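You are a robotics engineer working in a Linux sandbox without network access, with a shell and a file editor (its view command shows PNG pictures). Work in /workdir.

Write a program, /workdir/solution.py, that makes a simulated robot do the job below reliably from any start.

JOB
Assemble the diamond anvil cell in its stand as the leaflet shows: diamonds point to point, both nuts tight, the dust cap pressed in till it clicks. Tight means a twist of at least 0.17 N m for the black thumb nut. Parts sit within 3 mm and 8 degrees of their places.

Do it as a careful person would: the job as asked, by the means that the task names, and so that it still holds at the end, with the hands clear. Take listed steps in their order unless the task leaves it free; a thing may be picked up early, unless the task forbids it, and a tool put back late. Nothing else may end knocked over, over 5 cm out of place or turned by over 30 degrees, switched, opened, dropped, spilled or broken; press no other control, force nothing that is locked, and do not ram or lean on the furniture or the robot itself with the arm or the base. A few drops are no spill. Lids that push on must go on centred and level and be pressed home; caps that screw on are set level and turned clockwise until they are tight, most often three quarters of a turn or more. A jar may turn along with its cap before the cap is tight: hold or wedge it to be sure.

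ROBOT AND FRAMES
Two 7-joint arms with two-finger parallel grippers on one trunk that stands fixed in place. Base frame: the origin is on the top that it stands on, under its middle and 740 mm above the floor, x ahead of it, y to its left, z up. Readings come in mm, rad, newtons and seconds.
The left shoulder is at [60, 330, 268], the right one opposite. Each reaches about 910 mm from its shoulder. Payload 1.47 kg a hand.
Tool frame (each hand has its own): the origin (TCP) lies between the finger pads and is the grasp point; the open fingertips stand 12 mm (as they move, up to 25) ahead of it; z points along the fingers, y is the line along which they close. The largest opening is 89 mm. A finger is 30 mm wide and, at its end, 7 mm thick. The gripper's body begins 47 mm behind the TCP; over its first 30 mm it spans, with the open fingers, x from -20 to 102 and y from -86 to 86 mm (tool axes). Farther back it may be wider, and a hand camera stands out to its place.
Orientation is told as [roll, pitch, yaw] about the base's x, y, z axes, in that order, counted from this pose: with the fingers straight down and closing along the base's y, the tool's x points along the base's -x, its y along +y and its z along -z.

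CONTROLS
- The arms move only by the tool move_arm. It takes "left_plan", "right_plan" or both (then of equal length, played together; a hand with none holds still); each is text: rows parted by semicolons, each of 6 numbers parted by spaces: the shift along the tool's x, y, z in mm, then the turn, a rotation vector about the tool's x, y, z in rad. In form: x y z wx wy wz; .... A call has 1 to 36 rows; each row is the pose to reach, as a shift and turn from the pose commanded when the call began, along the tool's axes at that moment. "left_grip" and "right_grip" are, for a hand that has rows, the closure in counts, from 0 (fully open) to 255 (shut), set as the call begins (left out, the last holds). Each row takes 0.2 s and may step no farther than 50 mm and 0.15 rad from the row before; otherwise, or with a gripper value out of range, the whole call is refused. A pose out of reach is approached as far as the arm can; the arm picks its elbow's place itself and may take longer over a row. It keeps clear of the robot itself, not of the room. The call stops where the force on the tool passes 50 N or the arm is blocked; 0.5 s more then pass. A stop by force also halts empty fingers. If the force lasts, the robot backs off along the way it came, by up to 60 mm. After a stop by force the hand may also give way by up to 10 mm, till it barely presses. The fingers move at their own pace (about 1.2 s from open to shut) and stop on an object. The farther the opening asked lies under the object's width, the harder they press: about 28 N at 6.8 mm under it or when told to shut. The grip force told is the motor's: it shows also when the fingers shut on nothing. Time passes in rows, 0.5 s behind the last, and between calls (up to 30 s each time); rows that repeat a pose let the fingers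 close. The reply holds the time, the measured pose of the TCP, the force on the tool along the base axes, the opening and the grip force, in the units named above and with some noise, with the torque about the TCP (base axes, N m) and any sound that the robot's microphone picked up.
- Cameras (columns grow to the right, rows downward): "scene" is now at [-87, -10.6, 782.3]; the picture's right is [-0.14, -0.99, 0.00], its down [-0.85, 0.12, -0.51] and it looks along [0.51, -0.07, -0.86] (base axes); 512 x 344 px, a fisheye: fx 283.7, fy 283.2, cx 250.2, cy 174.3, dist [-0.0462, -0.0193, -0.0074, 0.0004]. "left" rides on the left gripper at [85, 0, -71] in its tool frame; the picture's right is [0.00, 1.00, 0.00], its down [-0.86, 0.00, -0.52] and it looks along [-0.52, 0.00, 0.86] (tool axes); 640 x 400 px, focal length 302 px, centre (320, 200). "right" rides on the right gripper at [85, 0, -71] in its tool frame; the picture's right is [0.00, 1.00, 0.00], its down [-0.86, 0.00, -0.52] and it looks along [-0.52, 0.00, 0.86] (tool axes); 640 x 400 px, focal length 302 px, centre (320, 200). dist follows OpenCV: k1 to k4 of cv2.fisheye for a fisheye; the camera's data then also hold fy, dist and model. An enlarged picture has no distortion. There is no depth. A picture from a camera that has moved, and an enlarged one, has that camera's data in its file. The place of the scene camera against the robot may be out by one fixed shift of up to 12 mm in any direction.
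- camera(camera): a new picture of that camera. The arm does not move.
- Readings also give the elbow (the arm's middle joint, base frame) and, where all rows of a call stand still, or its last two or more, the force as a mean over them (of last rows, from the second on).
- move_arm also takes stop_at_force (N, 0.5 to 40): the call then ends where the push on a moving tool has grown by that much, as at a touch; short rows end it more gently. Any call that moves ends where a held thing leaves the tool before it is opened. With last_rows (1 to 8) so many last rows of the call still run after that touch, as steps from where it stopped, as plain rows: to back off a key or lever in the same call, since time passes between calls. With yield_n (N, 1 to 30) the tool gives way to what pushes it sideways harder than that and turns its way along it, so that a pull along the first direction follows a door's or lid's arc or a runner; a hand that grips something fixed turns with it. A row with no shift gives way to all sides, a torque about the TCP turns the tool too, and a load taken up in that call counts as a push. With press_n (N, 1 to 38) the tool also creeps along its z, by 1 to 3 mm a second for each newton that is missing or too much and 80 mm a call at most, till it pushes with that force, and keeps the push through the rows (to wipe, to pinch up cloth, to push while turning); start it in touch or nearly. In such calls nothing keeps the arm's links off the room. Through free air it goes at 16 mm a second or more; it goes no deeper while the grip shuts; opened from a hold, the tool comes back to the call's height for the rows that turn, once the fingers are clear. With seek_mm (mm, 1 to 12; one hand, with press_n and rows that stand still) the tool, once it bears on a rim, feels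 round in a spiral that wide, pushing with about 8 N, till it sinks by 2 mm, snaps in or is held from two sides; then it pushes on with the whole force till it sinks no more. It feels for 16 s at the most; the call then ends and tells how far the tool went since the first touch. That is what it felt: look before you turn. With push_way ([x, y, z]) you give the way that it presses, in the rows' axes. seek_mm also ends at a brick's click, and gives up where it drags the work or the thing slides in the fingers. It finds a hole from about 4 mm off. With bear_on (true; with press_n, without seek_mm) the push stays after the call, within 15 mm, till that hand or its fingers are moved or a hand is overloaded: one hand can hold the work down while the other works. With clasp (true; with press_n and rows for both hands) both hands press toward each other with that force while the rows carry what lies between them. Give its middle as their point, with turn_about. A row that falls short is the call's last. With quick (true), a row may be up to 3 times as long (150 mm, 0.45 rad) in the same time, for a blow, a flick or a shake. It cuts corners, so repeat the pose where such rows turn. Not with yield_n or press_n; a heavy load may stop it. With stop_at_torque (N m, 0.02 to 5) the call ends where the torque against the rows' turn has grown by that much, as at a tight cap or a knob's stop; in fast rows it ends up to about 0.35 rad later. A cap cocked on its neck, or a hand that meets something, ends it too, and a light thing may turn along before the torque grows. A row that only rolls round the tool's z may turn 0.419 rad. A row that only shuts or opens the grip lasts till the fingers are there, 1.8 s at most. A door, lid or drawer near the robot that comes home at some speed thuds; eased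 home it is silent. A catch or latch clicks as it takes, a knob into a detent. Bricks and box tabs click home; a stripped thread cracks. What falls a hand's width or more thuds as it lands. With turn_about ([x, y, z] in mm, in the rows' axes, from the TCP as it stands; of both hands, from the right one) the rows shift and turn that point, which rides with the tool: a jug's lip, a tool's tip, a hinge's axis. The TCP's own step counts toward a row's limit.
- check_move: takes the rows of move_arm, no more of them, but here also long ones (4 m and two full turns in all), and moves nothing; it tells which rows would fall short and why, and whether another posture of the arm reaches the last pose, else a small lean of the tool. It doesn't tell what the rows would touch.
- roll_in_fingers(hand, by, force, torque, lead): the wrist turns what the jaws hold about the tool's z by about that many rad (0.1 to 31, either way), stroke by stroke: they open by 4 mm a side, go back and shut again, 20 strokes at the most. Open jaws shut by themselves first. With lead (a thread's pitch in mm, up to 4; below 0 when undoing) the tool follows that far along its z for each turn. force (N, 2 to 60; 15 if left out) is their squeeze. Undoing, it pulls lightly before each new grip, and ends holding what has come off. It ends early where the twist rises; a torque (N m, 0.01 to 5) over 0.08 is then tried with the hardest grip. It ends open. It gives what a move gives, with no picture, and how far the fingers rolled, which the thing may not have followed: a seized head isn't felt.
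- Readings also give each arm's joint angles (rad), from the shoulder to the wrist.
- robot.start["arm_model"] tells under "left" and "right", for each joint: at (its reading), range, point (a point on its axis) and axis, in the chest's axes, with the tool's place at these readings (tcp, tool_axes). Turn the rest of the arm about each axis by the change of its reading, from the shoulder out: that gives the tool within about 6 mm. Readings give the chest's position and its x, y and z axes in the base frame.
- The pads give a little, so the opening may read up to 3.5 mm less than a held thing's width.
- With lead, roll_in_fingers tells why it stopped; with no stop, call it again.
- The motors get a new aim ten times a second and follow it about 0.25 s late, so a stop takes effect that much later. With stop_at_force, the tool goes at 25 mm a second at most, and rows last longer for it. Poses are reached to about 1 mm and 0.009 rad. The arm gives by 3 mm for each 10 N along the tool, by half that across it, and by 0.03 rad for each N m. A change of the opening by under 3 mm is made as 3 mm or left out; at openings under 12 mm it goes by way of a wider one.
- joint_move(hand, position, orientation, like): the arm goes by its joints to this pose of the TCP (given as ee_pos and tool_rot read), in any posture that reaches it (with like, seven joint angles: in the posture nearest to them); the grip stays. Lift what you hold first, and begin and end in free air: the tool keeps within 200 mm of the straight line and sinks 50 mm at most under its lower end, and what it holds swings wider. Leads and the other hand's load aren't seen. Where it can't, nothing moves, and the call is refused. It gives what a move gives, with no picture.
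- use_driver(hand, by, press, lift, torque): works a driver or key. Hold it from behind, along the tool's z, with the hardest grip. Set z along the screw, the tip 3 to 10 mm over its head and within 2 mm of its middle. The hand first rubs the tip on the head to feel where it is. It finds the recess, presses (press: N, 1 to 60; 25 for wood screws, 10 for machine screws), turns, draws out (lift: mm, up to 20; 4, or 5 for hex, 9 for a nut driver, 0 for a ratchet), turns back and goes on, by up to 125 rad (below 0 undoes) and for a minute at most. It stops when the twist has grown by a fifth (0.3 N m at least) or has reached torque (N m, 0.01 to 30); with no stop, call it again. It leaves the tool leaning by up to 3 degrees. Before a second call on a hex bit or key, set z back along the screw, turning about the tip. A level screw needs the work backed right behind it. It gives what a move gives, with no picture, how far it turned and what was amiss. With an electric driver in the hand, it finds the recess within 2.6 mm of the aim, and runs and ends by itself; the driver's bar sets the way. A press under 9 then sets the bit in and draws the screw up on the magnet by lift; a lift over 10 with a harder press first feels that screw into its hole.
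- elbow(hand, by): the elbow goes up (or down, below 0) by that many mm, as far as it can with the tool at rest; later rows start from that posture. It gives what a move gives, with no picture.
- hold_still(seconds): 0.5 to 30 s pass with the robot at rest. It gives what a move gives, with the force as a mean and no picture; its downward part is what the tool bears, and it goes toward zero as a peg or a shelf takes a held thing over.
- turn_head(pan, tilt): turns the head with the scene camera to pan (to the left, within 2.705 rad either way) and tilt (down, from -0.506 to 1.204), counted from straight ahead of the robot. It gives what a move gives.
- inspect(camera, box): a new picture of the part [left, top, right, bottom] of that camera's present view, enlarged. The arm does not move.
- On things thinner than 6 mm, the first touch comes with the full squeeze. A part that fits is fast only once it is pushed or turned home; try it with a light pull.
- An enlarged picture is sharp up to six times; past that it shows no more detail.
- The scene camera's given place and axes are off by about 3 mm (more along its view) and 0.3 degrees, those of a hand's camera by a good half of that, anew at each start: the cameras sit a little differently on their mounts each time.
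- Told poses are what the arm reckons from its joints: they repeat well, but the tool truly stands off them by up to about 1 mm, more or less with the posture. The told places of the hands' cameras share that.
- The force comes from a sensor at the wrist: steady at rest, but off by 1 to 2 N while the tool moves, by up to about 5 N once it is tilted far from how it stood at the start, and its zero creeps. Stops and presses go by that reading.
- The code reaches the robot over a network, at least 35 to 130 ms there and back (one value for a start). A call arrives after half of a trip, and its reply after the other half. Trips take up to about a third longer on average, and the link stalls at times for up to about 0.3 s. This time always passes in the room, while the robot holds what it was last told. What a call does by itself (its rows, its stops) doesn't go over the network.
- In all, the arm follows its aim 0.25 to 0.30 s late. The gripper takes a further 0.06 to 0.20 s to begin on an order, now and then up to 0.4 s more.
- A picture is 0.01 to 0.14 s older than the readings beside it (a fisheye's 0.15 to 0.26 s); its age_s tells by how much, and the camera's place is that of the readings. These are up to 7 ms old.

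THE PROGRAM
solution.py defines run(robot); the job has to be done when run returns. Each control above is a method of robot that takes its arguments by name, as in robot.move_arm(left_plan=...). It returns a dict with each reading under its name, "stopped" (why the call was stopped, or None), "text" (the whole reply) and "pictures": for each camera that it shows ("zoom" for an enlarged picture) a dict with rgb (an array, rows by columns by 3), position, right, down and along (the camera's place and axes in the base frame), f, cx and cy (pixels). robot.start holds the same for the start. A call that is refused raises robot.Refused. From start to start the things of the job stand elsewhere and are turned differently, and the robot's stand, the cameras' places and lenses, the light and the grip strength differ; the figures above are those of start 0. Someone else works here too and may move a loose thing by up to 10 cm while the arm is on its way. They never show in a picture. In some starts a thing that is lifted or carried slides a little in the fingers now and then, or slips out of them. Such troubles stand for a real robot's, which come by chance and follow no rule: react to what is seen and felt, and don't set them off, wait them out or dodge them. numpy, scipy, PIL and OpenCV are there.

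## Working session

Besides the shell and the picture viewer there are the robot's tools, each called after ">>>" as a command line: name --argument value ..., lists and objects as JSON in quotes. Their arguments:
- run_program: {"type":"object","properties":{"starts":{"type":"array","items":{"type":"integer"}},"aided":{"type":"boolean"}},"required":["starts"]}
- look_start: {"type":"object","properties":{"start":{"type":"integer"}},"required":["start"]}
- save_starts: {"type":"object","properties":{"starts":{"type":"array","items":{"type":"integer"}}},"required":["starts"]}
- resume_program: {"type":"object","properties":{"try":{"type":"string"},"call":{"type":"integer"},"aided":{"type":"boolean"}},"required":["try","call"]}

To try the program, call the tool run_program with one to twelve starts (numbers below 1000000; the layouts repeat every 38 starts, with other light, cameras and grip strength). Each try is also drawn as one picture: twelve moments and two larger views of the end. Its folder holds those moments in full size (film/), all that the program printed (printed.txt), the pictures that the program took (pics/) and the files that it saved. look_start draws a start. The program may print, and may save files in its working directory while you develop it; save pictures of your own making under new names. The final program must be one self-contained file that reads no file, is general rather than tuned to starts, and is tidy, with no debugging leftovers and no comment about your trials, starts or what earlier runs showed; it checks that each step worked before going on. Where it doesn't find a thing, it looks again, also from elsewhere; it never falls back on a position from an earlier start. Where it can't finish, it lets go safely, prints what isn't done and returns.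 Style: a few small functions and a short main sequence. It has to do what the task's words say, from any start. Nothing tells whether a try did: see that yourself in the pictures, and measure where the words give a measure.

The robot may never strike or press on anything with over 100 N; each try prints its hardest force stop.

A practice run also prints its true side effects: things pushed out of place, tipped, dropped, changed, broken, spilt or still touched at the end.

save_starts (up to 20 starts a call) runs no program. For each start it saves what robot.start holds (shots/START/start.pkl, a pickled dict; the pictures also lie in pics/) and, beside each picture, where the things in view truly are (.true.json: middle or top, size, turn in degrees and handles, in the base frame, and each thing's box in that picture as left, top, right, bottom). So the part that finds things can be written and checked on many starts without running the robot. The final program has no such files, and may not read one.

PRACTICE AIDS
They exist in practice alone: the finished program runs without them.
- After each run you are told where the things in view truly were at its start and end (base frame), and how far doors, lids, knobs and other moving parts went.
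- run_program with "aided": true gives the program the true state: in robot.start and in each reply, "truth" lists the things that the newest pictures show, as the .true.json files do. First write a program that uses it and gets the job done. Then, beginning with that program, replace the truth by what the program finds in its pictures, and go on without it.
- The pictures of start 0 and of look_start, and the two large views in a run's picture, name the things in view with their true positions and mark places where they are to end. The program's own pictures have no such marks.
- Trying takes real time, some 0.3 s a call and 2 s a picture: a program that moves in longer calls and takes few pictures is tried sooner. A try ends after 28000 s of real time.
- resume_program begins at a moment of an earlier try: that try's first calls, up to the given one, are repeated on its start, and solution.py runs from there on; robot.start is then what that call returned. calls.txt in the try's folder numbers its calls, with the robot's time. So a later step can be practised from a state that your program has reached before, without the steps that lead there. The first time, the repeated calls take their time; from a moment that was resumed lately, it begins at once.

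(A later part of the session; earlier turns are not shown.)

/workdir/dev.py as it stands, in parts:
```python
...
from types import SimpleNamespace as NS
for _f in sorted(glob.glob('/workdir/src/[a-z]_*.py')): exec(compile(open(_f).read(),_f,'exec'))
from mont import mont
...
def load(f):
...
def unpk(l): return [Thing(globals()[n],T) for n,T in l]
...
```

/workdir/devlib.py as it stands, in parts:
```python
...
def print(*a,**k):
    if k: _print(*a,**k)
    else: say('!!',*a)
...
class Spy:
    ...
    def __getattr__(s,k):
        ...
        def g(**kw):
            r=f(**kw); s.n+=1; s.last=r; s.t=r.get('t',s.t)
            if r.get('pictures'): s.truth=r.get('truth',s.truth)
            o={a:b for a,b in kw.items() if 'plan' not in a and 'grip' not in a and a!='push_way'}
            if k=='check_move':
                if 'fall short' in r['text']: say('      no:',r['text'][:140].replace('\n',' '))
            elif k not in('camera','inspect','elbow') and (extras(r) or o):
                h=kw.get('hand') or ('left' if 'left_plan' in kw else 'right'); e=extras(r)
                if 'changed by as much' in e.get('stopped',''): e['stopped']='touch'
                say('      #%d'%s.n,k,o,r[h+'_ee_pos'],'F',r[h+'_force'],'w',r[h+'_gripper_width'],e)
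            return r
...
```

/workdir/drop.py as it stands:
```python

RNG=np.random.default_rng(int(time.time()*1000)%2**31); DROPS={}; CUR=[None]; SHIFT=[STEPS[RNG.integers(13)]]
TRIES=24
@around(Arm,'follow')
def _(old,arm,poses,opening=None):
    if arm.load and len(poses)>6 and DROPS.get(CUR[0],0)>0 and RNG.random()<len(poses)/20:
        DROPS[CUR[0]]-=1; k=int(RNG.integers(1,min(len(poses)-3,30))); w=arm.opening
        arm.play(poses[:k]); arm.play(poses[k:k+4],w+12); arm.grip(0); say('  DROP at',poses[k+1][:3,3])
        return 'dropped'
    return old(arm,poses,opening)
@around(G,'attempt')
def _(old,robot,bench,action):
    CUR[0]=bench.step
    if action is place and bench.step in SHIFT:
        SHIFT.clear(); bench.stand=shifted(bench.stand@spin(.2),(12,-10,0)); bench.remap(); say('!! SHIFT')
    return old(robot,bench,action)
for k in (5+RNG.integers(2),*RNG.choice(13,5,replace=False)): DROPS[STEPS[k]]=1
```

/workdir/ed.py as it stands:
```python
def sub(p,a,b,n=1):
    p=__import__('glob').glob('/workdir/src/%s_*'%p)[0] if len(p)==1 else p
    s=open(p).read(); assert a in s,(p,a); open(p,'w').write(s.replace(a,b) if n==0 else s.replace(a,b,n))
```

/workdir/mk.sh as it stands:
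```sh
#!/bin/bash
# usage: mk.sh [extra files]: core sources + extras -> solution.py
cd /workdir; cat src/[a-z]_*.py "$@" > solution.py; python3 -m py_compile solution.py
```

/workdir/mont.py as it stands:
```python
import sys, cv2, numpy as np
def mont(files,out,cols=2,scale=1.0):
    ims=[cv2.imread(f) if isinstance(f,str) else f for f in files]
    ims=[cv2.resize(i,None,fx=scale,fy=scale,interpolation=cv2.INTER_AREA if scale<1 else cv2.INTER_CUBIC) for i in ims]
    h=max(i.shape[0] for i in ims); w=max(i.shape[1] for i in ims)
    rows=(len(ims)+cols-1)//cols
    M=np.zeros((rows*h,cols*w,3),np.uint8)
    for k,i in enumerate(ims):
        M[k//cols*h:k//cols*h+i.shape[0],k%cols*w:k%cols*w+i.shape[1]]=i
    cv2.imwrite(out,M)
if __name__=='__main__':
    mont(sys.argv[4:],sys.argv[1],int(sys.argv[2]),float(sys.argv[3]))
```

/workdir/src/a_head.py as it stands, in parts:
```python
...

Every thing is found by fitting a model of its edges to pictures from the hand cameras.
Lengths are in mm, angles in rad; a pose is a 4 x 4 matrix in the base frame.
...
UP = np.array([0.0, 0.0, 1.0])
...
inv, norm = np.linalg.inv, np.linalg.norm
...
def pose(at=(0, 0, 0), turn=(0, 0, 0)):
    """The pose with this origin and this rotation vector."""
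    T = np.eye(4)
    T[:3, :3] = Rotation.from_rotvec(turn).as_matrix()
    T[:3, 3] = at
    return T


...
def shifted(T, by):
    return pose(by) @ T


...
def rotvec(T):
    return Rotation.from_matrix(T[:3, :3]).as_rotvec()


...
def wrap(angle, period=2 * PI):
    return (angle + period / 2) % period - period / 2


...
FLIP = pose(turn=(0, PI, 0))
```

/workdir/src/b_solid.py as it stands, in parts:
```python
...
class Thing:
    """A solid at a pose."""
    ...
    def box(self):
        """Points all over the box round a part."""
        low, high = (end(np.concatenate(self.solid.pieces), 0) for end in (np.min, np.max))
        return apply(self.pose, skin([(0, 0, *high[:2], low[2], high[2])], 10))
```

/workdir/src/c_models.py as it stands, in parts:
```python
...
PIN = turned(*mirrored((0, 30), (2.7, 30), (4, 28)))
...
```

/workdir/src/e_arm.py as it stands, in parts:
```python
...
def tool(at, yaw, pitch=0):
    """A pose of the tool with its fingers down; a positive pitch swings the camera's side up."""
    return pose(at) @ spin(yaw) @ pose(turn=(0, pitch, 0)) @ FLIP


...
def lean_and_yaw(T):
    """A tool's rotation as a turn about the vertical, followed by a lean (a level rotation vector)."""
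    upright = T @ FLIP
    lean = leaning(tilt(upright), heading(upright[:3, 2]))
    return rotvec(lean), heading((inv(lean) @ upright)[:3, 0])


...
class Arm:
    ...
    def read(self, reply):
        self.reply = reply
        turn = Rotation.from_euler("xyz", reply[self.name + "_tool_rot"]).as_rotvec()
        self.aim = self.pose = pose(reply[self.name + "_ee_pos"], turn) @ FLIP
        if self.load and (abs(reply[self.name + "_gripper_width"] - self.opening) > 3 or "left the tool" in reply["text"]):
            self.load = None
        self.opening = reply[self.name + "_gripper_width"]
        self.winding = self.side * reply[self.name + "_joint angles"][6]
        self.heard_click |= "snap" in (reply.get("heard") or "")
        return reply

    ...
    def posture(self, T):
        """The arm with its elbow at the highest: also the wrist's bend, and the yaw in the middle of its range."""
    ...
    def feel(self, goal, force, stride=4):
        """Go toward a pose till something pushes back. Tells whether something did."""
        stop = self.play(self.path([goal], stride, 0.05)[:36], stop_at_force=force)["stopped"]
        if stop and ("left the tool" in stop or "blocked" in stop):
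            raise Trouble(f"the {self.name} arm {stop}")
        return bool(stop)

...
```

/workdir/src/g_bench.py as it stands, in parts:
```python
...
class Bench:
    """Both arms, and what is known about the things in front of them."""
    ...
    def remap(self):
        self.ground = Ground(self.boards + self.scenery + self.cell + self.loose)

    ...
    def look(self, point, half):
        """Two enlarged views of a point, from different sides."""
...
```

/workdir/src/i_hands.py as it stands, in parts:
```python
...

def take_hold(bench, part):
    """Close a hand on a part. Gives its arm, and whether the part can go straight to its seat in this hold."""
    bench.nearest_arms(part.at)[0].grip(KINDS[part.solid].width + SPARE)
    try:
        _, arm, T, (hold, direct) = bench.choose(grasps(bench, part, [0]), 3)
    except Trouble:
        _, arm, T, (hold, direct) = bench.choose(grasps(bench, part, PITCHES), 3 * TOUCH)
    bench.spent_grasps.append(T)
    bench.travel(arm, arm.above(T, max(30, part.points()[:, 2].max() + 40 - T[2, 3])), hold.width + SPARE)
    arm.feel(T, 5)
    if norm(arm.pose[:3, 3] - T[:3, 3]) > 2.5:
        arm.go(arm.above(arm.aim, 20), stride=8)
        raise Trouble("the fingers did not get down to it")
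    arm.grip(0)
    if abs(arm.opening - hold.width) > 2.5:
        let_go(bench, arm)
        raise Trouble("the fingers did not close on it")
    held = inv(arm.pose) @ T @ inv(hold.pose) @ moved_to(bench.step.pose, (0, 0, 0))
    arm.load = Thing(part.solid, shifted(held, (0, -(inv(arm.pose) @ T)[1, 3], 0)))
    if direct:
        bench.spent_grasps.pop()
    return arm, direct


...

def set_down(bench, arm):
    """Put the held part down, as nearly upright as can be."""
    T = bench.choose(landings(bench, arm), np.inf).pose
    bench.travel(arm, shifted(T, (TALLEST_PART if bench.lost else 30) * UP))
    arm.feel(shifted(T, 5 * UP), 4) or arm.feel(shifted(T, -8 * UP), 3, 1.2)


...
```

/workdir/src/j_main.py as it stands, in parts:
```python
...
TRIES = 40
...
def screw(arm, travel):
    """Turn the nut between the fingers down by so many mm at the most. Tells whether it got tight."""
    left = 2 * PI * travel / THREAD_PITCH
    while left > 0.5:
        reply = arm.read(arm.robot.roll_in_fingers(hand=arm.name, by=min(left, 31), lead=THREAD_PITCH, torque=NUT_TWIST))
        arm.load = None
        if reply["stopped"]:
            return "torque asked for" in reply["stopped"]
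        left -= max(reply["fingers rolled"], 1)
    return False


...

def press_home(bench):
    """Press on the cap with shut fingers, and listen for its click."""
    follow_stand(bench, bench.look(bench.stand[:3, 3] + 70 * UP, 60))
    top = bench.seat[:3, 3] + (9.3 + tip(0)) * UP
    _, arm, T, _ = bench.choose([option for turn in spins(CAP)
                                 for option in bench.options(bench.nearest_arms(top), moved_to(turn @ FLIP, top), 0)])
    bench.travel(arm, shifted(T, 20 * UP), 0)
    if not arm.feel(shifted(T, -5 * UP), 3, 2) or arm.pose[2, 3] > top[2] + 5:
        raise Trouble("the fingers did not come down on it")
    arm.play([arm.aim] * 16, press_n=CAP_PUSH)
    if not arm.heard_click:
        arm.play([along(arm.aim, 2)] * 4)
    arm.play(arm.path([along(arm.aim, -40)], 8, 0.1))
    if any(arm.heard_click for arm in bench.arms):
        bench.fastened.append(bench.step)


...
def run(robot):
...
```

```bash
cd /workdir && export OMP_NUM_THREADS=1 OPENBLAS_NUM_THREADS=1 && tail -6 runs/033_start0/log.txt | cut -c1-160; python3 - <<'E'
from ed import sub
sub('i','''    middles = [tool(max(high - 5, (low + high) / 2) * UP, 0, pitch) for pitch in pitches]
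    middles += [tool((0, 0, 0), 0, pitch) for pitch in pitches if solid is PIN and 1 < pitch < 2.2]
    for middle, across, deep in product(middles, (0, 5, -5, 9, -9, 12, -12), (-1, 0, 1, 2, 3.5, 5)):
        T = middle @ pose((across, 0, deep - end))
''','''    approaches = [(max(high - 5, (low + high) / 2), pitch) for pitch in pitches]
    approaches += [(0, pitch) for pitch in pitches if solid is PIN and 1 < pitch < 2.2]
    for (level, pitch), across, deep in product(approaches, (0, 5, -5, 9, -9, 12, -12), (-1, 0, 1, 2, 3.5, 5)):
        T = tool(level * UP, 0, pitch) @ pose((across, 0, deep - end))
''')
E
cat > smoke.py <<'E'
# offline smoke test: whole job with a perfect mock robot and mock vision
from dev import *
import symtable,builtins
src=''.join(open(f).read() for f in sorted(glob.glob('/workdir/src/[a-z]_*.py'))); ns={}; exec(src,ns)
def walk(t):
    for s in t.get_symbols():
        if s.is_global() and s.is_referenced() and s.get_name() not in ns and not hasattr(builtins,s.get_name()): print('UNDEFINED',t.get_name(),s.get_name())
    for c in t.get_children(): walk(c)
walk(symtable.symtable(src,'s','exec'))
print('long lines',[i+1 for i,l in enumerate(src.split('\n')) if len(l)>130],len(src.split('\n')))
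RUN=sys.argv[1] if len(sys.argv)>1 else '032_start7'
d=pickle.load(open(sorted(glob.glob('runs/%s/state_*'%RUN))[1],'rb'))
class Mock:
    class Refused(Exception): pass
    def __init__(s): s.start=pickle.load(open('shots/%s/start.pkl'%RUN[9:],'rb')); s.r={k:v for k,v in s.start.items() if k!='pictures'}; s.r['stopped']=None; s.width=0
    def put(s,h,T): s.r[h+'_ee_pos']=T[:3,3]; s.r[h+'_tool_rot']=Rotation.from_matrix((T@FLIP)[:3,:3]).as_euler('xyz'); a=A[h]; P=a.posture(T); s.r[h+'_elbow']=P.elbow; s.r[h+'_joint angles']=[0]*6+[a.side*wrap(lean_and_yaw(T)[1]-P.easy_yaw)]
    def move_arm(s,**k):
        h='left' if 'left_plan' in k else 'right'; R=np.array([[0]*6]+[r.split() for r in k[h+'_plan'].split(';')],float); P=[pose(r[:3],r[3:]) for r in R]
        assert len(R)<=37 and all(norm((a-b)[:3,3])<50 and norm(rotvec(inv(a)@b))<.15 for a,b in zip(P,P[1:]))
        T=A[h].aim@P[-1]; who=sys._getframe(3).f_code.co_name; s.r['stopped']=None
        if 'stop_at_force' in k and who in('lower','press_home'): T=shifted(T,(7 if who=='lower' else 5)*UP); s.r['stopped']='touch'
        if k.get('stop_at_force')==3 and who=='set_down': T=shifted(T,8*UP); s.r['stopped']='touch'
        if k.get('press_n',0)>30: s.r['heard']='snap'
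        if h+'_grip' in k: s.r[h+'_gripper_width']=88.7*(1-k[h+'_grip']/255) or (sys._getframe(3).f_locals['hold'].width if who=='take_hold' else 0)
        s.put(h,T); return dict(s.r)
    def check_move(s,**k): return {'text':''}
    def elbow(s,**k): return dict(s.r)
    def inspect(s,camera,box): assert box[2]-box[0]>20 and box[3]-box[1]>20,box; return {'pictures':{'zoom':s.start['pictures'][camera]}}
    def roll_in_fingers(s,**k): return {**s.r,'stopped':'torque asked for'}
rb=Mock(); b=Bench(rb); A={a.name:a for a in b.arms}
b.boards,b.scenery,b.loose,b.stand=unpk(d['boards']),unpk(d['scenery']),unpk(d['loose']),d['stand']; b.lost=False; b.remap()
def examine(bench,solids,point,expected=None): bench.look(point,30); return Thing(solids[0],expected)
check_hold=lambda *a:0; follow_stand=lambda *a:0; Bench=lambda r:b; TRIES=6
t=time.time(); run(rb); print('done',len(b.done),len(b.fastened),'%.0fs'%(time.time()-t))
E
python3 smoke.py
```

```text
  File "solution.py", line 1195, in holds
    if grip > 3.5 and (solid is not STUDDED or pitch == across == 0 and grip < kind.bite + 0.1):
                                               ^^^^^
NameError: name 'pitch' is not defined. Did you mean: 'pitches'?

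end t 290.1 real 451 cpu 91
UNDEFINED top s
UNDEFINED top t
UNDEFINED top x
UNDEFINED top y
UNDEFINED top r
UNDEFINED top top
UNDEFINED top step
long lines [696, 1013] 1480Traceback (most recent call last):
  File "/workdir/smoke.py", line 34, in <module>
    t=time.time(); run(rb); print('done',len(b.done),len(b.fastened),'%.0fs'%(time.time()-t))
                   ~~~^^^^
  File "/workdir/src/j_main.py", line 106, in run
    attempt(robot, bench, survey if bench.lost else action)
    ~~~~~~~^^^^^^^^^^^^^^^^^^^^^^^^^^^^^^^^^^^^^^^^^^^^^^^^
  File "/workdir/src/j_main.py", line 86, in attempt
    action(bench)
    ~~~~~~^^^^^^^
  File "/workdir/src/h_survey.py", line 145, in survey
    views = bench.look_round()
  File "/workdir/src/g_bench.py", line 127, in look_round
    views.append(arm.view())
                 ~~~~~~~~^^
  File "/workdir/src/e_arm.py", line 201, in view
    picture = self.robot.camera(camera=self.name)["pictures"][self.name]
              ^^^^^^^^^^^^^^^^^
AttributeError: 'Mock' object has no attribute 'camera'
```

```bash
cd /workdir && export OMP_NUM_THREADS=1 OPENBLAS_NUM_THREADS=1 && sed -i "s/if s.is_global() and/if t.get_name()!='top' and s.is_global() and/; s/^check_hold=lambda/survey=lambda bench:(empty_hands(bench),setattr(bench,'lost',False)); check_hold=lambda/" smoke.py && python3 -u smoke.py 2>&1 | tail -22
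```

```text
long lines [696, 1013] 1480
Traceback (most recent call last):
  File "/workdir/smoke.py", line 34, in <module>
    t=time.time(); run(rb); print('done',len(b.done),len(b.fastened),'%.0fs'%(time.time()-t))
                   ~~~^^^^
  File "/workdir/src/j_main.py", line 106, in run
    attempt(robot, bench, survey if bench.lost else action)
    ~~~~~~~^^^^^^^^^^^^^^^^^^^^^^^^^^^^^^^^^^^^^^^^^^^^^^^^
  File "/workdir/src/j_main.py", line 86, in attempt
    action(bench)
    ~~~~~~^^^^^^^
  File "/workdir/src/h_survey.py", line 145, in survey
    views = bench.look_round()
  File "/workdir/src/g_bench.py", line 127, in look_round
    views.append(arm.view())
                 ~~~~~~~~^^
  File "/workdir/src/e_arm.py", line 201, in view
    picture = self.robot.camera(camera=self.name)["pictures"][self.name]
              ^^^^^^^^^^^^^^^^^
AttributeError: 'Mock' object has no attribute 'camera'
```

```bash
cd /workdir && export OMP_NUM_THREADS=1 OPENBLAS_NUM_THREADS=1 && sed -i "s/^from dev import \*/exec(open('dev.py').read())/" smoke.py && python3 -u smoke.py 2>&1 | tail -12
```

```text
long lines [696, 1013] 1480
done 13 3 56s
```

```bash
cd /workdir && ./mk.sh devlib.py drop.py
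```

```text
(no output)
```

>>> run_program --starts '[0,1,2,5,8,11,18,19]' --aided true

```text
start 0: the program ran to its end; ended at 2386 s after 1128 calls; force stops 0; side effects: dac pin1 on the floor; picture: runs/034_start0/film.png
truly, at the start (base frame, mm): blue loading stand middle [307.0, -47.0, 13.0], turned -21.0 degrees; diamond anvil middle [283.0, -191.0, 16.0], turned 90.0 degrees; studded platen middle [245.0, 227.0, 38.0], turned 2.0 degrees; drilled platen middle [254.0, 141.0, 14.0], turned -177.0 degrees; diamond anvil middle [344.0, -237.0, 18.0], turned 89.0 degrees; copper gasket ring middle [268.0, -243.0, 15.0], turned -58.0 degrees; guide pin middle [401.0, -189.0, 38.0], turned 89.0 degrees; blue spring stack middle [450.0, -151.0, 5.0], turned -3.0 degrees; guide pin middle [400.0, -237.0, 38.0], turned 89.0 degrees; blue spring stack middle [358.0, -296.0, 13.0], turned 104.0 degrees; black thumb nut middle [444.0, -359.0, 9.0], turned -132.0 degrees; black thumb nut middle [444.0, -313.0, 9.0], turned 9.0 degrees; sponge middle [552.0, -588.0, 126.0]; lint-free cloth middle [358.0, -584.0, 111.0], its own corners [[453.0, -649.0, 111.0], [424.0, -495.0, 112.0], [269.0, -521.0, 113.0], [298.0, -675.0, 111.0]], 100% lying open; sponge middle [662.0, -589.0, 126.0]; anvil cell leaflet middle [599.0, -12.0, 133.0], turned -90.0 degrees
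truly, at the end (base frame, mm): blue loading stand middle [307.0, -47.0, 13.0], turned -21.0 degrees; brass rocker middle [307.0, -47.0, 33.0], turned 84.0 degrees; studded platen middle [307.0, -47.0, 57.0], turned -21.0 degrees; drilled platen middle [254.0, 141.0, 14.0], turned -177.0 degrees; diamond anvil middle [308.0, -47.0, 61.0], turned 49.0 degrees; copper gasket ring middle [308.0, -47.0, 52.0], turned -98.0 degrees; guide pin middle [328.0, -38.0, 52.0], turned -121.0 degrees; blue spring stack middle [358.0, -296.0, 13.0], turned 104.0 degrees; red dust cap middle [185.0, -344.0, 9.0], turned 28.0 degrees; lint-free cloth middle [358.0, -584.0, 111.0], its own corners [[453.0, -649.0, 111.0], [424.0, -495.0, 112.0], [269.0, -521.0, 113.0], [298.0, -675.0, 111.0]], 100% lying open; sponge middle [552.0, -588.0, 126.0]; blue lab t-shirt middle [530.0, 350.0, 48.0], its own corners (two of the hem, then the upper outer ends) [[523.0, 444.0, 8.0], [549.0, 340.0, 6.0], [402.0, 432.0, 16.0], [591.0, 419.0, 5.0]], the middle of its top edge [497.0, 240.0, 8.0], 12% lying open; laundry basket middle [508.0, 342.0, 45.0], turned 179.0 degrees; platen board middle [355.0, 136.0, 4.0], turned -87.0 degrees; lint-free cloth middle [356.0, -784.0, 111.0], its own corners [[442.0, -860.0, 114.0], [432.0, -703.0, 111.0], [275.0, -710.0, 112.0], [285.0, -867.0, 111.0]], 100% lying open; sponge middle [662.0, -589.0, 126.0]

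start 1: the program ran to its end; ended at 2073 s after 1035 calls; force stops 0; side effects: none; picture: runs/034_start1/film.png
truly, at the start (base frame, mm): blue loading stand middle [344.0, 4.0, 13.0], turned -6.0 degrees; diamond anvil middle [326.0, -166.0, 16.0], turned 90.0 degrees; studded platen middle [377.0, 152.0, 46.0], turned 90.0 degrees; drilled platen middle [208.0, 127.0, 12.0], turned -99.0 degrees; diamond anvil middle [326.0, -214.0, 18.0], turned 90.0 degrees; copper gasket ring middle [207.0, -127.0, 7.0], turned 134.0 degrees; guide pin middle [382.0, -166.0, 38.0], turned 90.0 degrees; blue spring stack middle [321.0, -350.0, 5.0], turned 51.0 degrees; guide pin middle [382.0, -214.0, 38.0], turned 90.0 degrees; blue spring stack middle [428.0, -231.0, 7.0], turned -94.0 degrees; black thumb nut middle [382.0, -262.0, 16.0], turned 90.0 degrees; black thumb nut middle [406.0, -107.0, 8.0], turned -166.0 degrees; anvil board middle [318.0, -238.0, 11.0], turned -90.0 degrees; anvil cell leaflet middle [568.0, -3.0, 133.0], turned -92.0 degrees; lint-free cloth middle [344.0, -561.0, 111.0], its own corners [[439.0, -625.0, 111.0], [409.0, -471.0, 112.0], [254.0, -499.0, 113.0], [284.0, -653.0, 111.0]], 100% lying open; platen board middle [319.0, 152.0, 4.0], turned -90.0 degrees
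truly, at the end (base frame, mm): blue loading stand middle [344.0, 4.0, 13.0], turned -6.0 degrees; studded platen middle [344.0, 5.0, 57.0], turned 174.0 degrees; drilled platen middle [344.0, 5.0, 71.0], turned -7.0 degrees; diamond anvil middle [345.0, 4.0, 60.0], turned 57.0 degrees; guide pin middle [363.0, 19.0, 52.0], turned -111.0 degrees; blue spring stack middle [310.0, 9.0, 82.0], turned -28.0 degrees; guide pin middle [326.0, -10.0, 52.0], turned 44.0 degrees; blue spring stack middle [378.0, 1.0, 82.0], turned 150.0 degrees; black thumb nut middle [378.0, 1.0, 94.0], turned 78.0 degrees; black thumb nut middle [311.0, 8.0, 94.0], turned 124.0 degrees; red dust cap middle [344.0, 5.0, 81.0], turned -66.0 degrees; lint-free cloth middle [344.0, -561.0, 111.0], its own corners [[439.0, -625.0, 111.0], [409.0, -471.0, 112.0], [254.0, -499.0, 113.0], [284.0, -653.0, 111.0]], 100% lying open; sponge middle [538.0, -563.0, 126.0]; blue lab t-shirt middle [507.0, 375.0, 48.0], its own corners (two of the hem, then the upper outer ends) [[499.0, 469.0, 8.0], [526.0, 364.0, 6.0], [377.0, 455.0, 16.0], [567.0, 444.0, 5.0]], the middle of its top edge [474.0, 264.0, 8.0], 12% lying open; laundry basket middle [484.0, 367.0, 45.0], turned 180.0 degrees; platen board middle [319.0, 152.0, 4.0], turned -90.0 degrees

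start 2: the program ran to its end; ended at 2051 s after 972 calls; force stops 0; side effects: none; picture: runs/034_start2/film.png
truly, at the start (base frame, mm): blue loading stand middle [203.0, -51.0, 13.0], turned 19.0 degrees; brass rocker middle [150.0, -150.0, 11.0], turned 9.0 degrees; studded platen middle [275.0, 156.0, 46.0], turned -88.0 degrees; drilled platen middle [177.0, 176.0, 12.0], turned 41.0 degrees; copper gasket ring middle [156.0, -210.0, 15.0], turned 3.0 degrees; guide pin middle [317.0, -193.0, 38.0], turned 84.0 degrees; blue spring stack middle [363.0, -294.0, 5.0], turned 154.0 degrees; guide pin middle [312.0, -241.0, 38.0], turned 84.0 degrees; black thumb nut middle [349.0, -369.0, 8.0], turned -84.0 degrees; black thumb nut middle [281.0, -338.0, 16.0], turned 98.0 degrees; sponge middle [433.0, -604.0, 126.0]; anvil cell leaflet middle [520.0, -81.0, 133.0], turned -89.0 degrees; lint-free cloth middle [241.0, -583.0, 111.0], its own corners [[329.0, -656.0, 111.0], [314.0, -499.0, 112.0], [157.0, -512.0, 113.0], [172.0, -668.0, 111.0]], 100% lying open; sponge middle [543.0, -614.0, 126.0]; platen board middle [293.0, 118.0, 4.0], turned -94.0 degrees; anvil board middle [246.0, -259.0, 11.0], turned -96.0 degrees
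truly, at the end (base frame, mm): blue loading stand middle [203.0, -51.0, 13.0], turned 19.0 degrees; brass rocker middle [204.0, -51.0, 33.0], turned 32.0 degrees; studded platen middle [204.0, -51.0, 57.0], turned 19.0 degrees; drilled platen middle [204.0, -51.0, 71.0], turned -162.0 degrees; diamond anvil middle [203.0, -51.0, 60.0], turned -42.0 degrees; guide pin middle [214.0, -30.0, 52.0], turned 54.0 degrees; blue spring stack middle [236.0, -40.0, 82.0], turned -145.0 degrees; guide pin middle [193.0, -72.0, 52.0], turned 65.0 degrees; blue spring stack middle [171.0, -61.0, 82.0], turned -114.0 degrees; black thumb nut middle [172.0, -62.0, 94.0], turned 10.0 degrees; black thumb nut middle [236.0, -40.0, 94.0], turned 134.0 degrees; red dust cap middle [204.0, -51.0, 81.0], turned 9.0 degrees; lint-free cloth middle [241.0, -583.0, 111.0], its own corners [[329.0, -656.0, 111.0], [314.0, -499.0, 112.0], [157.0, -512.0, 113.0], [172.0, -668.0, 111.0]], 100% lying open; sponge middle [433.0, -604.0, 126.0]; blue lab t-shirt middle [493.0, 333.0, 48.0], its own corners (two of the hem, then the upper outer ends) [[495.0, 428.0, 8.0], [511.0, 321.0, 6.0], [372.0, 426.0, 16.0], [560.0, 396.0, 5.0]], the middle of its top edge [450.0, 226.0, 8.0], 12% lying open; laundry basket middle [470.0, 327.0, 45.0], turned 174.0 degrees

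start 5: the program ran to its end; ended at 2031 s after 1026 calls; force stops 0; side effects: none; picture: runs/034_start5/film.png
truly, at the start (base frame, mm): blue loading stand middle [326.0, -126.0, 13.0], turned -130.0 degrees; brass rocker middle [256.0, -280.0, 14.0], turned -95.0 degrees; diamond anvil middle [294.0, -257.0, 16.0], turned 87.0 degrees; studded platen middle [366.0, 75.0, 46.0], turned -166.0 degrees; drilled platen middle [220.0, 55.0, 14.0], turned 27.0 degrees; copper gasket ring middle [300.0, -343.0, 15.0], turned -32.0 degrees; guide pin middle [350.0, -260.0, 38.0], turned 87.0 degrees; blue spring stack middle [389.0, -316.0, 9.0], turned 92.0 degrees; guide pin middle [347.0, -308.0, 38.0], turned 87.0 degrees; blue spring stack middle [294.0, -410.0, 13.0], turned -106.0 degrees; black thumb nut middle [386.0, -409.0, 9.0], turned 130.0 degrees; black thumb nut middle [400.0, -360.0, 12.0], turned 90.0 degrees; anvil cell leaflet middle [541.0, -136.0, 133.0], turned -92.0 degrees; platen board middle [301.0, 60.0, 4.0], turned -94.0 degrees; sponge middle [483.0, -665.0, 126.0]; lint-free cloth middle [290.0, -652.0, 111.0], its own corners [[381.0, -722.0, 111.0], [359.0, -566.0, 112.0], [203.0, -585.0, 113.0], [225.0, -741.0, 111.0]], 100% lying open
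truly, at the end (base frame, mm): blue loading stand middle [326.0, -126.0, 13.0], turned -130.0 degrees; brass rocker middle [327.0, -126.0, 33.0], turned -57.0 degrees; studded platen middle [327.0, -126.0, 57.0], turned 50.0 degrees; drilled platen middle [327.0, -126.0, 71.0], turned -131.0 degrees; guide pin middle [325.0, -102.0, 52.0], turned 93.0 degrees; blue spring stack middle [349.0, -100.0, 82.0], turned -80.0 degrees; guide pin middle [329.0, -149.0, 52.0], turned 67.0 degrees; blue spring stack middle [304.0, -152.0, 82.0], turned -53.0 degrees; black thumb nut middle [348.0, -100.0, 94.0], turned 53.0 degrees; black thumb nut middle [305.0, -152.0, 94.0], turned -14.0 degrees; red dust cap middle [327.0, -126.0, 81.0], turned 87.0 degrees; lint-free cloth middle [290.0, -652.0, 111.0], its own corners [[381.0, -722.0, 111.0], [359.0, -566.0, 112.0], [203.0, -585.0, 113.0], [225.0, -741.0, 111.0]], 100% lying open; sponge middle [483.0, -665.0, 126.0]; blue lab t-shirt middle [503.0, 274.0, 48.0], its own corners (two of the hem, then the upper outer ends) [[500.0, 368.0, 8.0], [521.0, 262.0, 6.0], [378.0, 361.0, 16.0], [567.0, 339.0, 5.0]], the middle of its top edge [464.0, 165.0, 8.0], 12% lying open; laundry basket middle [480.0, 267.0, 45.0], turned 177.0 degrees; anvil board middle [282.0, -328.0, 11.0], turned -93.0 degrees

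start 8: the program ran to its end; ended at 2203 s after 1076 calls; force stops 0; side effects: none; picture: runs/034_start8/film.png
truly, at the start (base frame, mm): blue loading stand middle [307.0, -45.0, 13.0], turned -176.0 degrees; diamond anvil middle [287.0, -167.0, 8.0], turned 173.0 degrees; studded platen middle [366.0, 147.0, 46.0], turned 147.0 degrees; drilled platen middle [212.0, 129.0, 14.0], turned -150.0 degrees; copper gasket ring middle [188.0, -213.0, 15.0], turned 64.0 degrees; guide pin middle [339.0, -212.0, 38.0], turned 84.0 degrees; blue spring stack middle [366.0, -388.0, 7.0], turned -115.0 degrees; guide pin middle [335.0, -260.0, 38.0], turned 84.0 degrees; blue spring stack middle [319.0, -171.0, 5.0], turned -161.0 degrees; black thumb nut middle [351.0, -296.0, 16.0], turned 82.0 degrees; black thumb nut middle [325.0, -355.0, 16.0], turned 84.0 degrees; sponge middle [455.0, -622.0, 126.0]; sponge middle [565.0, -633.0, 126.0]; lint-free cloth middle [263.0, -601.0, 111.0], its own corners [[351.0, -674.0, 111.0], [336.0, -518.0, 112.0], [179.0, -530.0, 113.0], [194.0, -687.0, 111.0]], 100% lying open; anvil cell leaflet middle [537.0, -116.0, 133.0], turned -88.0 degrees; platen board middle [307.0, 111.0, 4.0], turned -96.0 degrees
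truly, at the end (base frame, mm): blue loading stand middle [307.0, -45.0, 13.0], turned -176.0 degrees; brass rocker middle [307.0, -45.0, 33.0], turned 42.0 degrees; studded platen middle [308.0, -45.0, 57.0], turned 4.0 degrees; drilled platen middle [307.0, -45.0, 71.0], turned 2.0 degrees; diamond anvil middle [307.0, -45.0, 60.0], turned 66.0 degrees; guide pin middle [323.0, -27.0, 52.0], turned -130.0 degrees; blue spring stack middle [273.0, -47.0, 82.0], turned -165.0 degrees; guide pin middle [292.0, -63.0, 52.0], turned 48.0 degrees; blue spring stack middle [341.0, -43.0, 82.0], turned 43.0 degrees; black thumb nut middle [341.0, -43.0, 94.0], turned 89.0 degrees; black thumb nut middle [274.0, -47.0, 94.0], turned -5.0 degrees; red dust cap middle [307.0, -45.0, 81.0], turned 38.0 degrees; lint-free cloth middle [263.0, -601.0, 111.0], its own corners [[351.0, -674.0, 111.0], [336.0, -518.0, 112.0], [179.0, -530.0, 113.0], [194.0, -687.0, 111.0]], 100% lying open; sponge middle [455.0, -622.0, 126.0]; blue lab t-shirt middle [516.0, 314.0, 48.0], its own corners (two of the hem, then the upper outer ends) [[517.0, 409.0, 8.0], [534.0, 302.0, 6.0], [395.0, 407.0, 16.0], [583.0, 377.0, 5.0]], the middle of its top edge [473.0, 207.0, 8.0], 12% lying open; laundry basket middle [493.0, 309.0, 45.0], turned 174.0 degrees

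start 11: the program ran to its end; ended at 2225 s after 1046 calls; force stops 0; side effects: none; picture: runs/034_start11/film.png
truly, at the start (base frame, mm): blue loading stand middle [303.0, -53.0, 13.0], turned 83.0 degrees; brass rocker middle [143.0, -156.0, 6.0], turned -127.0 degrees; studded platen middle [313.0, 135.0, 46.0], turned 109.0 degrees; drilled platen middle [166.0, 151.0, 14.0], turned 147.0 degrees; copper gasket ring middle [236.0, -279.0, 15.0], turned 36.0 degrees; guide pin middle [318.0, -187.0, 38.0], turned 92.0 degrees; blue spring stack middle [371.0, -371.0, 5.0], turned 177.0 degrees; guide pin middle [319.0, -235.0, 38.0], turned 92.0 degrees; black thumb nut middle [365.0, -323.0, 12.0], turned 83.0 degrees; black thumb nut middle [364.0, -273.0, 11.0], turned -160.0 degrees; sponge middle [486.0, -579.0, 126.0]; anvil cell leaflet middle [508.0, -22.0, 133.0], turned -96.0 degrees; sponge middle [596.0, -576.0, 126.0]; lint-free cloth middle [293.0, -584.0, 111.0], its own corners [[390.0, -644.0, 111.0], [354.0, -491.0, 112.0], [201.0, -524.0, 113.0], [236.0, -677.0, 111.0]], 100% lying open; platen board middle [241.0, 136.0, 4.0], turned -93.0 degrees; anvil board middle [256.0, -261.0, 11.0], turned -88.0 degrees
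truly, at the end (base frame, mm): blue loading stand middle [303.0, -53.0, 13.0], turned 83.0 degrees; studded platen middle [303.0, -52.0, 57.0], turned 83.0 degrees; drilled platen middle [303.0, -52.0, 71.0], turned 82.0 degrees; diamond anvil middle [304.0, -53.0, 60.0], turned 116.0 degrees; guide pin middle [289.0, -34.0, 52.0], turned -155.0 degrees; blue spring stack middle [298.0, -86.0, 82.0], turned 97.0 degrees; guide pin middle [317.0, -71.0, 52.0], turned 81.0 degrees; blue spring stack middle [308.0, -18.0, 82.0], turned -161.0 degrees; black thumb nut middle [299.0, -86.0, 94.0], turned 112.0 degrees; black thumb nut middle [307.0, -19.0, 94.0], turned -89.0 degrees; red dust cap middle [303.0, -52.0, 81.0], turned 100.0 degrees; lint-free cloth middle [293.0, -584.0, 111.0], its own corners [[390.0, -644.0, 111.0], [354.0, -491.0, 112.0], [201.0, -524.0, 113.0], [236.0, -677.0, 111.0]], 100% lying open; blue lab t-shirt middle [424.0, 358.0, 48.0], its own corners (two of the hem, then the upper outer ends) [[413.0, 451.0, 8.0], [444.0, 348.0, 6.0], [292.0, 433.0, 16.0], [482.0, 429.0, 5.0]], the middle of its top edge [395.0, 246.0, 8.0], 12% lying open; sponge middle [486.0, -579.0, 126.0]; laundry basket middle [402.0, 349.0, 45.0], turned -178.0 degrees; sponge middle [596.0, -576.0, 126.0]

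start 18: the program ran to its end; ended at 2799 s after 1363 calls; force stops 0; side effects: none; picture: runs/034_start18/film.png
truly, at the start (base frame, mm): blue loading stand middle [335.0, -133.0, 13.0], turned 19.0 degrees; diamond anvil middle [278.0, -276.0, 16.0], turned -175.0 degrees; studded platen middle [334.0, 10.0, 46.0], turned -27.0 degrees; drilled platen middle [165.0, -37.0, 11.0], turned 123.0 degrees; diamond anvil middle [295.0, -306.0, 18.0], turned 94.0 degrees; copper gasket ring middle [214.0, -224.0, 11.0], turned -17.0 degrees; guide pin middle [347.0, -254.0, 38.0], turned 94.0 degrees; blue spring stack middle [315.0, -258.0, 13.0], turned -35.0 degrees; guide pin middle [351.0, -302.0, 38.0], turned 94.0 degrees; blue spring stack middle [403.0, -340.0, 5.0], turned -68.0 degrees; black thumb nut middle [400.0, -435.0, 8.0], turned -142.0 degrees; black thumb nut middle [330.0, -435.0, 11.0], turned -12.0 degrees; lint-free cloth middle [340.0, -651.0, 111.0], its own corners [[439.0, -707.0, 111.0], [397.0, -556.0, 112.0], [245.0, -595.0, 113.0], [287.0, -747.0, 111.0]], 100% lying open; anvil cell leaflet middle [547.0, -51.0, 133.0], turned -88.0 degrees; sponge middle [533.0, -638.0, 126.0]; anvil board middle [289.0, -330.0, 11.0], turned -86.0 degrees
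truly, at the end (base frame, mm): blue loading stand middle [335.0, -133.0, 13.0], turned 19.0 degrees; brass rocker middle [335.0, -133.0, 33.0], turned 105.0 degrees; studded platen middle [335.0, -133.0, 57.0], turned 19.0 degrees; drilled platen middle [164.0, -38.0, 10.0], turned 123.0 degrees; guide pin middle [191.0, -167.0, 4.0], turned -134.0 degrees; blue spring stack middle [315.0, -258.0, 13.0], turned -35.0 degrees; blue spring stack middle [403.0, -340.0, 5.0], turned -68.0 degrees; black thumb nut middle [400.0, -435.0, 8.0], turned -142.0 degrees; black thumb nut middle [330.0, -435.0, 11.0], turned -12.0 degrees; red dust cap middle [118.0, -435.0, 9.0], turned 134.0 degrees; blue lab t-shirt middle [430.0, 295.0, 48.0], its own corners (two of the hem, then the upper outer ends) [[415.0, 388.0, 8.0], [450.0, 286.0, 6.0], [295.0, 365.0, 16.0], [484.0, 369.0, 5.0]], the middle of its top edge [406.0, 182.0, 8.0], 12% lying open; lint-free cloth middle [340.0, -651.0, 111.0], its own corners [[439.0, -707.0, 111.0], [397.0, -556.0, 112.0], [245.0, -595.0, 113.0], [287.0, -747.0, 111.0]], 100% lying open; laundry basket middle [408.0, 285.0, 45.0], turned -176.0 degrees; sponge middle [533.0, -638.0, 126.0]; anvil board middle [289.0, -330.0, 11.0], turned -86.0 degrees; sponge middle [643.0, -630.0, 126.0]
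truly, parts that move: mounting parts cabinet beam stops drawer slides from 0 (shut) to 115 (open) mm: 0 at the start, 0 to 0 on the way, 0 at the end; top sample archive drawer slides from 0 (shut) to 365 (open) mm: 0 at the start, 0 to 0 on the way, 0 at the end

start 19: the program ran to its end; ended at 2913 s after 1390 calls; force stops 0; side effects: none; picture: runs/034_start19/film.png
truly, at the start (base frame, mm): blue loading stand middle [279.0, -23.0, 13.0], turned -28.0 degrees; diamond anvil middle [287.0, -130.0, 8.0], turned 8.0 degrees; studded platen middle [339.0, 140.0, 46.0], turned 109.0 degrees; drilled platen middle [215.0, 169.0, 14.0], turned -17.0 degrees; copper gasket ring middle [223.0, -261.0, 15.0], turned 3.0 degrees; guide pin middle [331.0, -172.0, 38.0], turned 89.0 degrees; blue spring stack middle [373.0, -336.0, 7.0], turned -95.0 degrees; guide pin middle [330.0, -220.0, 38.0], turned 89.0 degrees; black thumb nut middle [297.0, -172.0, 16.0], turned 126.0 degrees; black thumb nut middle [280.0, -276.0, 16.0], turned 108.0 degrees; sponge middle [479.0, -572.0, 126.0]; lint-free cloth middle [286.0, -566.0, 111.0], its own corners [[379.0, -632.0, 111.0], [352.0, -477.0, 112.0], [197.0, -502.0, 113.0], [224.0, -657.0, 111.0]], 100% lying open; anvil cell leaflet middle [542.0, -23.0, 133.0], turned -91.0 degrees; sponge middle [589.0, -574.0, 126.0]; platen board middle [270.0, 147.0, 4.0], turned -87.0 degrees; anvil board middle [266.0, -242.0, 11.0], turned -91.0 degrees
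truly, at the end (base frame, mm): blue loading stand middle [279.0, -23.0, 13.0], turned -28.0 degrees; studded platen middle [279.0, -23.0, 57.0], turned 152.0 degrees; drilled platen middle [279.0, -22.0, 71.0], turned -28.0 degrees; diamond anvil middle [280.0, -22.0, 60.0], turned 36.0 degrees; guide pin middle [257.0, -29.0, 52.0], turned -180.0 degrees; blue spring stack middle [309.0, -39.0, 82.0], turned -8.0 degrees; guide pin middle [301.0, -16.0, 52.0], turned 164.0 degrees; blue spring stack middle [249.0, -6.0, 82.0], turned -87.0 degrees; black thumb nut middle [249.0, -7.0, 94.0], turned -103.0 degrees; black thumb nut middle [309.0, -39.0, 94.0], turned 159.0 degrees; red dust cap middle [279.0, -22.0, 81.0], turned -127.0 degrees; lint-free cloth middle [286.0, -566.0, 111.0], its own corners [[379.0, -632.0, 111.0], [352.0, -477.0, 112.0], [197.0, -502.0, 113.0], [224.0, -657.0, 111.0]], 100% lying open; sponge middle [479.0, -572.0, 126.0]; blue lab t-shirt middle [466.0, 367.0, 48.0], its own corners (two of the hem, then the upper outer ends) [[460.0, 461.0, 8.0], [485.0, 356.0, 6.0], [338.0, 450.0, 16.0], [527.0, 435.0, 5.0]], the middle of its top edge [431.0, 257.0, 8.0], 12% lying open; laundry basket middle [443.0, 359.0, 45.0], turned 179.0 degrees; sponge middle [589.0, -574.0, 126.0]
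```

```bash
cd /workdir && cp -r src v/src_034 && ./sm 034
```

```text
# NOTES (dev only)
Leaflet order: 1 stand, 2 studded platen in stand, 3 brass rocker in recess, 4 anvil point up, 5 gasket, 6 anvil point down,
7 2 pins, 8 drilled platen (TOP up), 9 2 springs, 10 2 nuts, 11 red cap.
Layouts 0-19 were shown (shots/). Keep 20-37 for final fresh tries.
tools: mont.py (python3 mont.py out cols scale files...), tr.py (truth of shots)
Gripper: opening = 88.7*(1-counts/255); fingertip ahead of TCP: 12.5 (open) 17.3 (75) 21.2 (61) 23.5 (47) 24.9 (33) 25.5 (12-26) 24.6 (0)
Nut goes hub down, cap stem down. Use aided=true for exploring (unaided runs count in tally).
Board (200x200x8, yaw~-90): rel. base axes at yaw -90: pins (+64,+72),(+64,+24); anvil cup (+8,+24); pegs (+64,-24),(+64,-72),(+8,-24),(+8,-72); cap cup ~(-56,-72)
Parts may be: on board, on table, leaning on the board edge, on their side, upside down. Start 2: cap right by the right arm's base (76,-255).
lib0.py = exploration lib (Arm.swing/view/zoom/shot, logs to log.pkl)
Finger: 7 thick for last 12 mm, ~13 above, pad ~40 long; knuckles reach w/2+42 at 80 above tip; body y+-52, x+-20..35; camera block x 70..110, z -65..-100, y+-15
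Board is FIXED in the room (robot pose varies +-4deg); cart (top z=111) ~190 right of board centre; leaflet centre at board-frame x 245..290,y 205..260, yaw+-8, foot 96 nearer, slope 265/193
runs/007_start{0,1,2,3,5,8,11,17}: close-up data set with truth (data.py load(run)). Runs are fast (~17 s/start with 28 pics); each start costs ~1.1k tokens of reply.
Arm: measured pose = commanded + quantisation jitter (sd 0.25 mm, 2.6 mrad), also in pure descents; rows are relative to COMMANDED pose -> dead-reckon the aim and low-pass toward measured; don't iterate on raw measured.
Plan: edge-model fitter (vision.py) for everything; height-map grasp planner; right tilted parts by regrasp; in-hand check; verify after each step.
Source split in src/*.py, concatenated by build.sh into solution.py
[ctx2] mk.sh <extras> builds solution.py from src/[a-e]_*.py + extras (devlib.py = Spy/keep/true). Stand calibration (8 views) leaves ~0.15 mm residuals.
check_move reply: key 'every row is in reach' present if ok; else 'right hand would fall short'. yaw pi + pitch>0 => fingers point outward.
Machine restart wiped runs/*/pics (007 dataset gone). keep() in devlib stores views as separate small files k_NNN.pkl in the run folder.
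034_start0: 2 3 1 1 2 2 2 1 1 2 12 1 1 1  | 10 undone | end t 2386.3 real 2960 cpu 804
034_start1: 3 5 1 1 2 1 1 2 2 1 1 2 2 2 3 2 2 4 2 5 1 1  | 0 undone | end t 2072.7 real 2694 cpu 301
034_start11: 3 2 2 2 1 1 2 1 1 2 1 1 1 1 1 1 2 1 1 1 1 2 3 2 3 3 2 2 1 1  | 0 undone | end t 2224.6 real 2844 cpu 344
034_start18: 2 2 1 1 5 2 2 3 1 2 3 1 1 8 1 1 1 1  | 10 undone | end t 2798.5 real 3410 cpu 953
034_start19: 2 2 2 1 1 2 2 1 1 2 2 1 1 1 1 1 1 1 1 1 1 1 1 1 1 2 2 5 3 4 3 2 5 1 1  | 0 undone | end t 2912.9 real 3645 cpu 621
034_start2: 2 2 2 1 1 2 1 1 2 2 1 1 1 2 2 2 4 3 2 2 4 1 1  | 0 undone | end t 2051.2 real 2723 cpu 289
034_start5: 2 4 2 2 1 1 2 2 1 1 1 2 1 1 1 1 2 3 2 2 4 2 3 1 1  | 0 undone | end t 2031.3 real 2664 cpu 296
034_start8: 2 2 1 1 3 1 1 2 2 1 1 2 2 1 1 1 1 2 3 3 2 5 2 4 1 1  | 0 undone | end t 2203.3 real 2863 cpu 339
```

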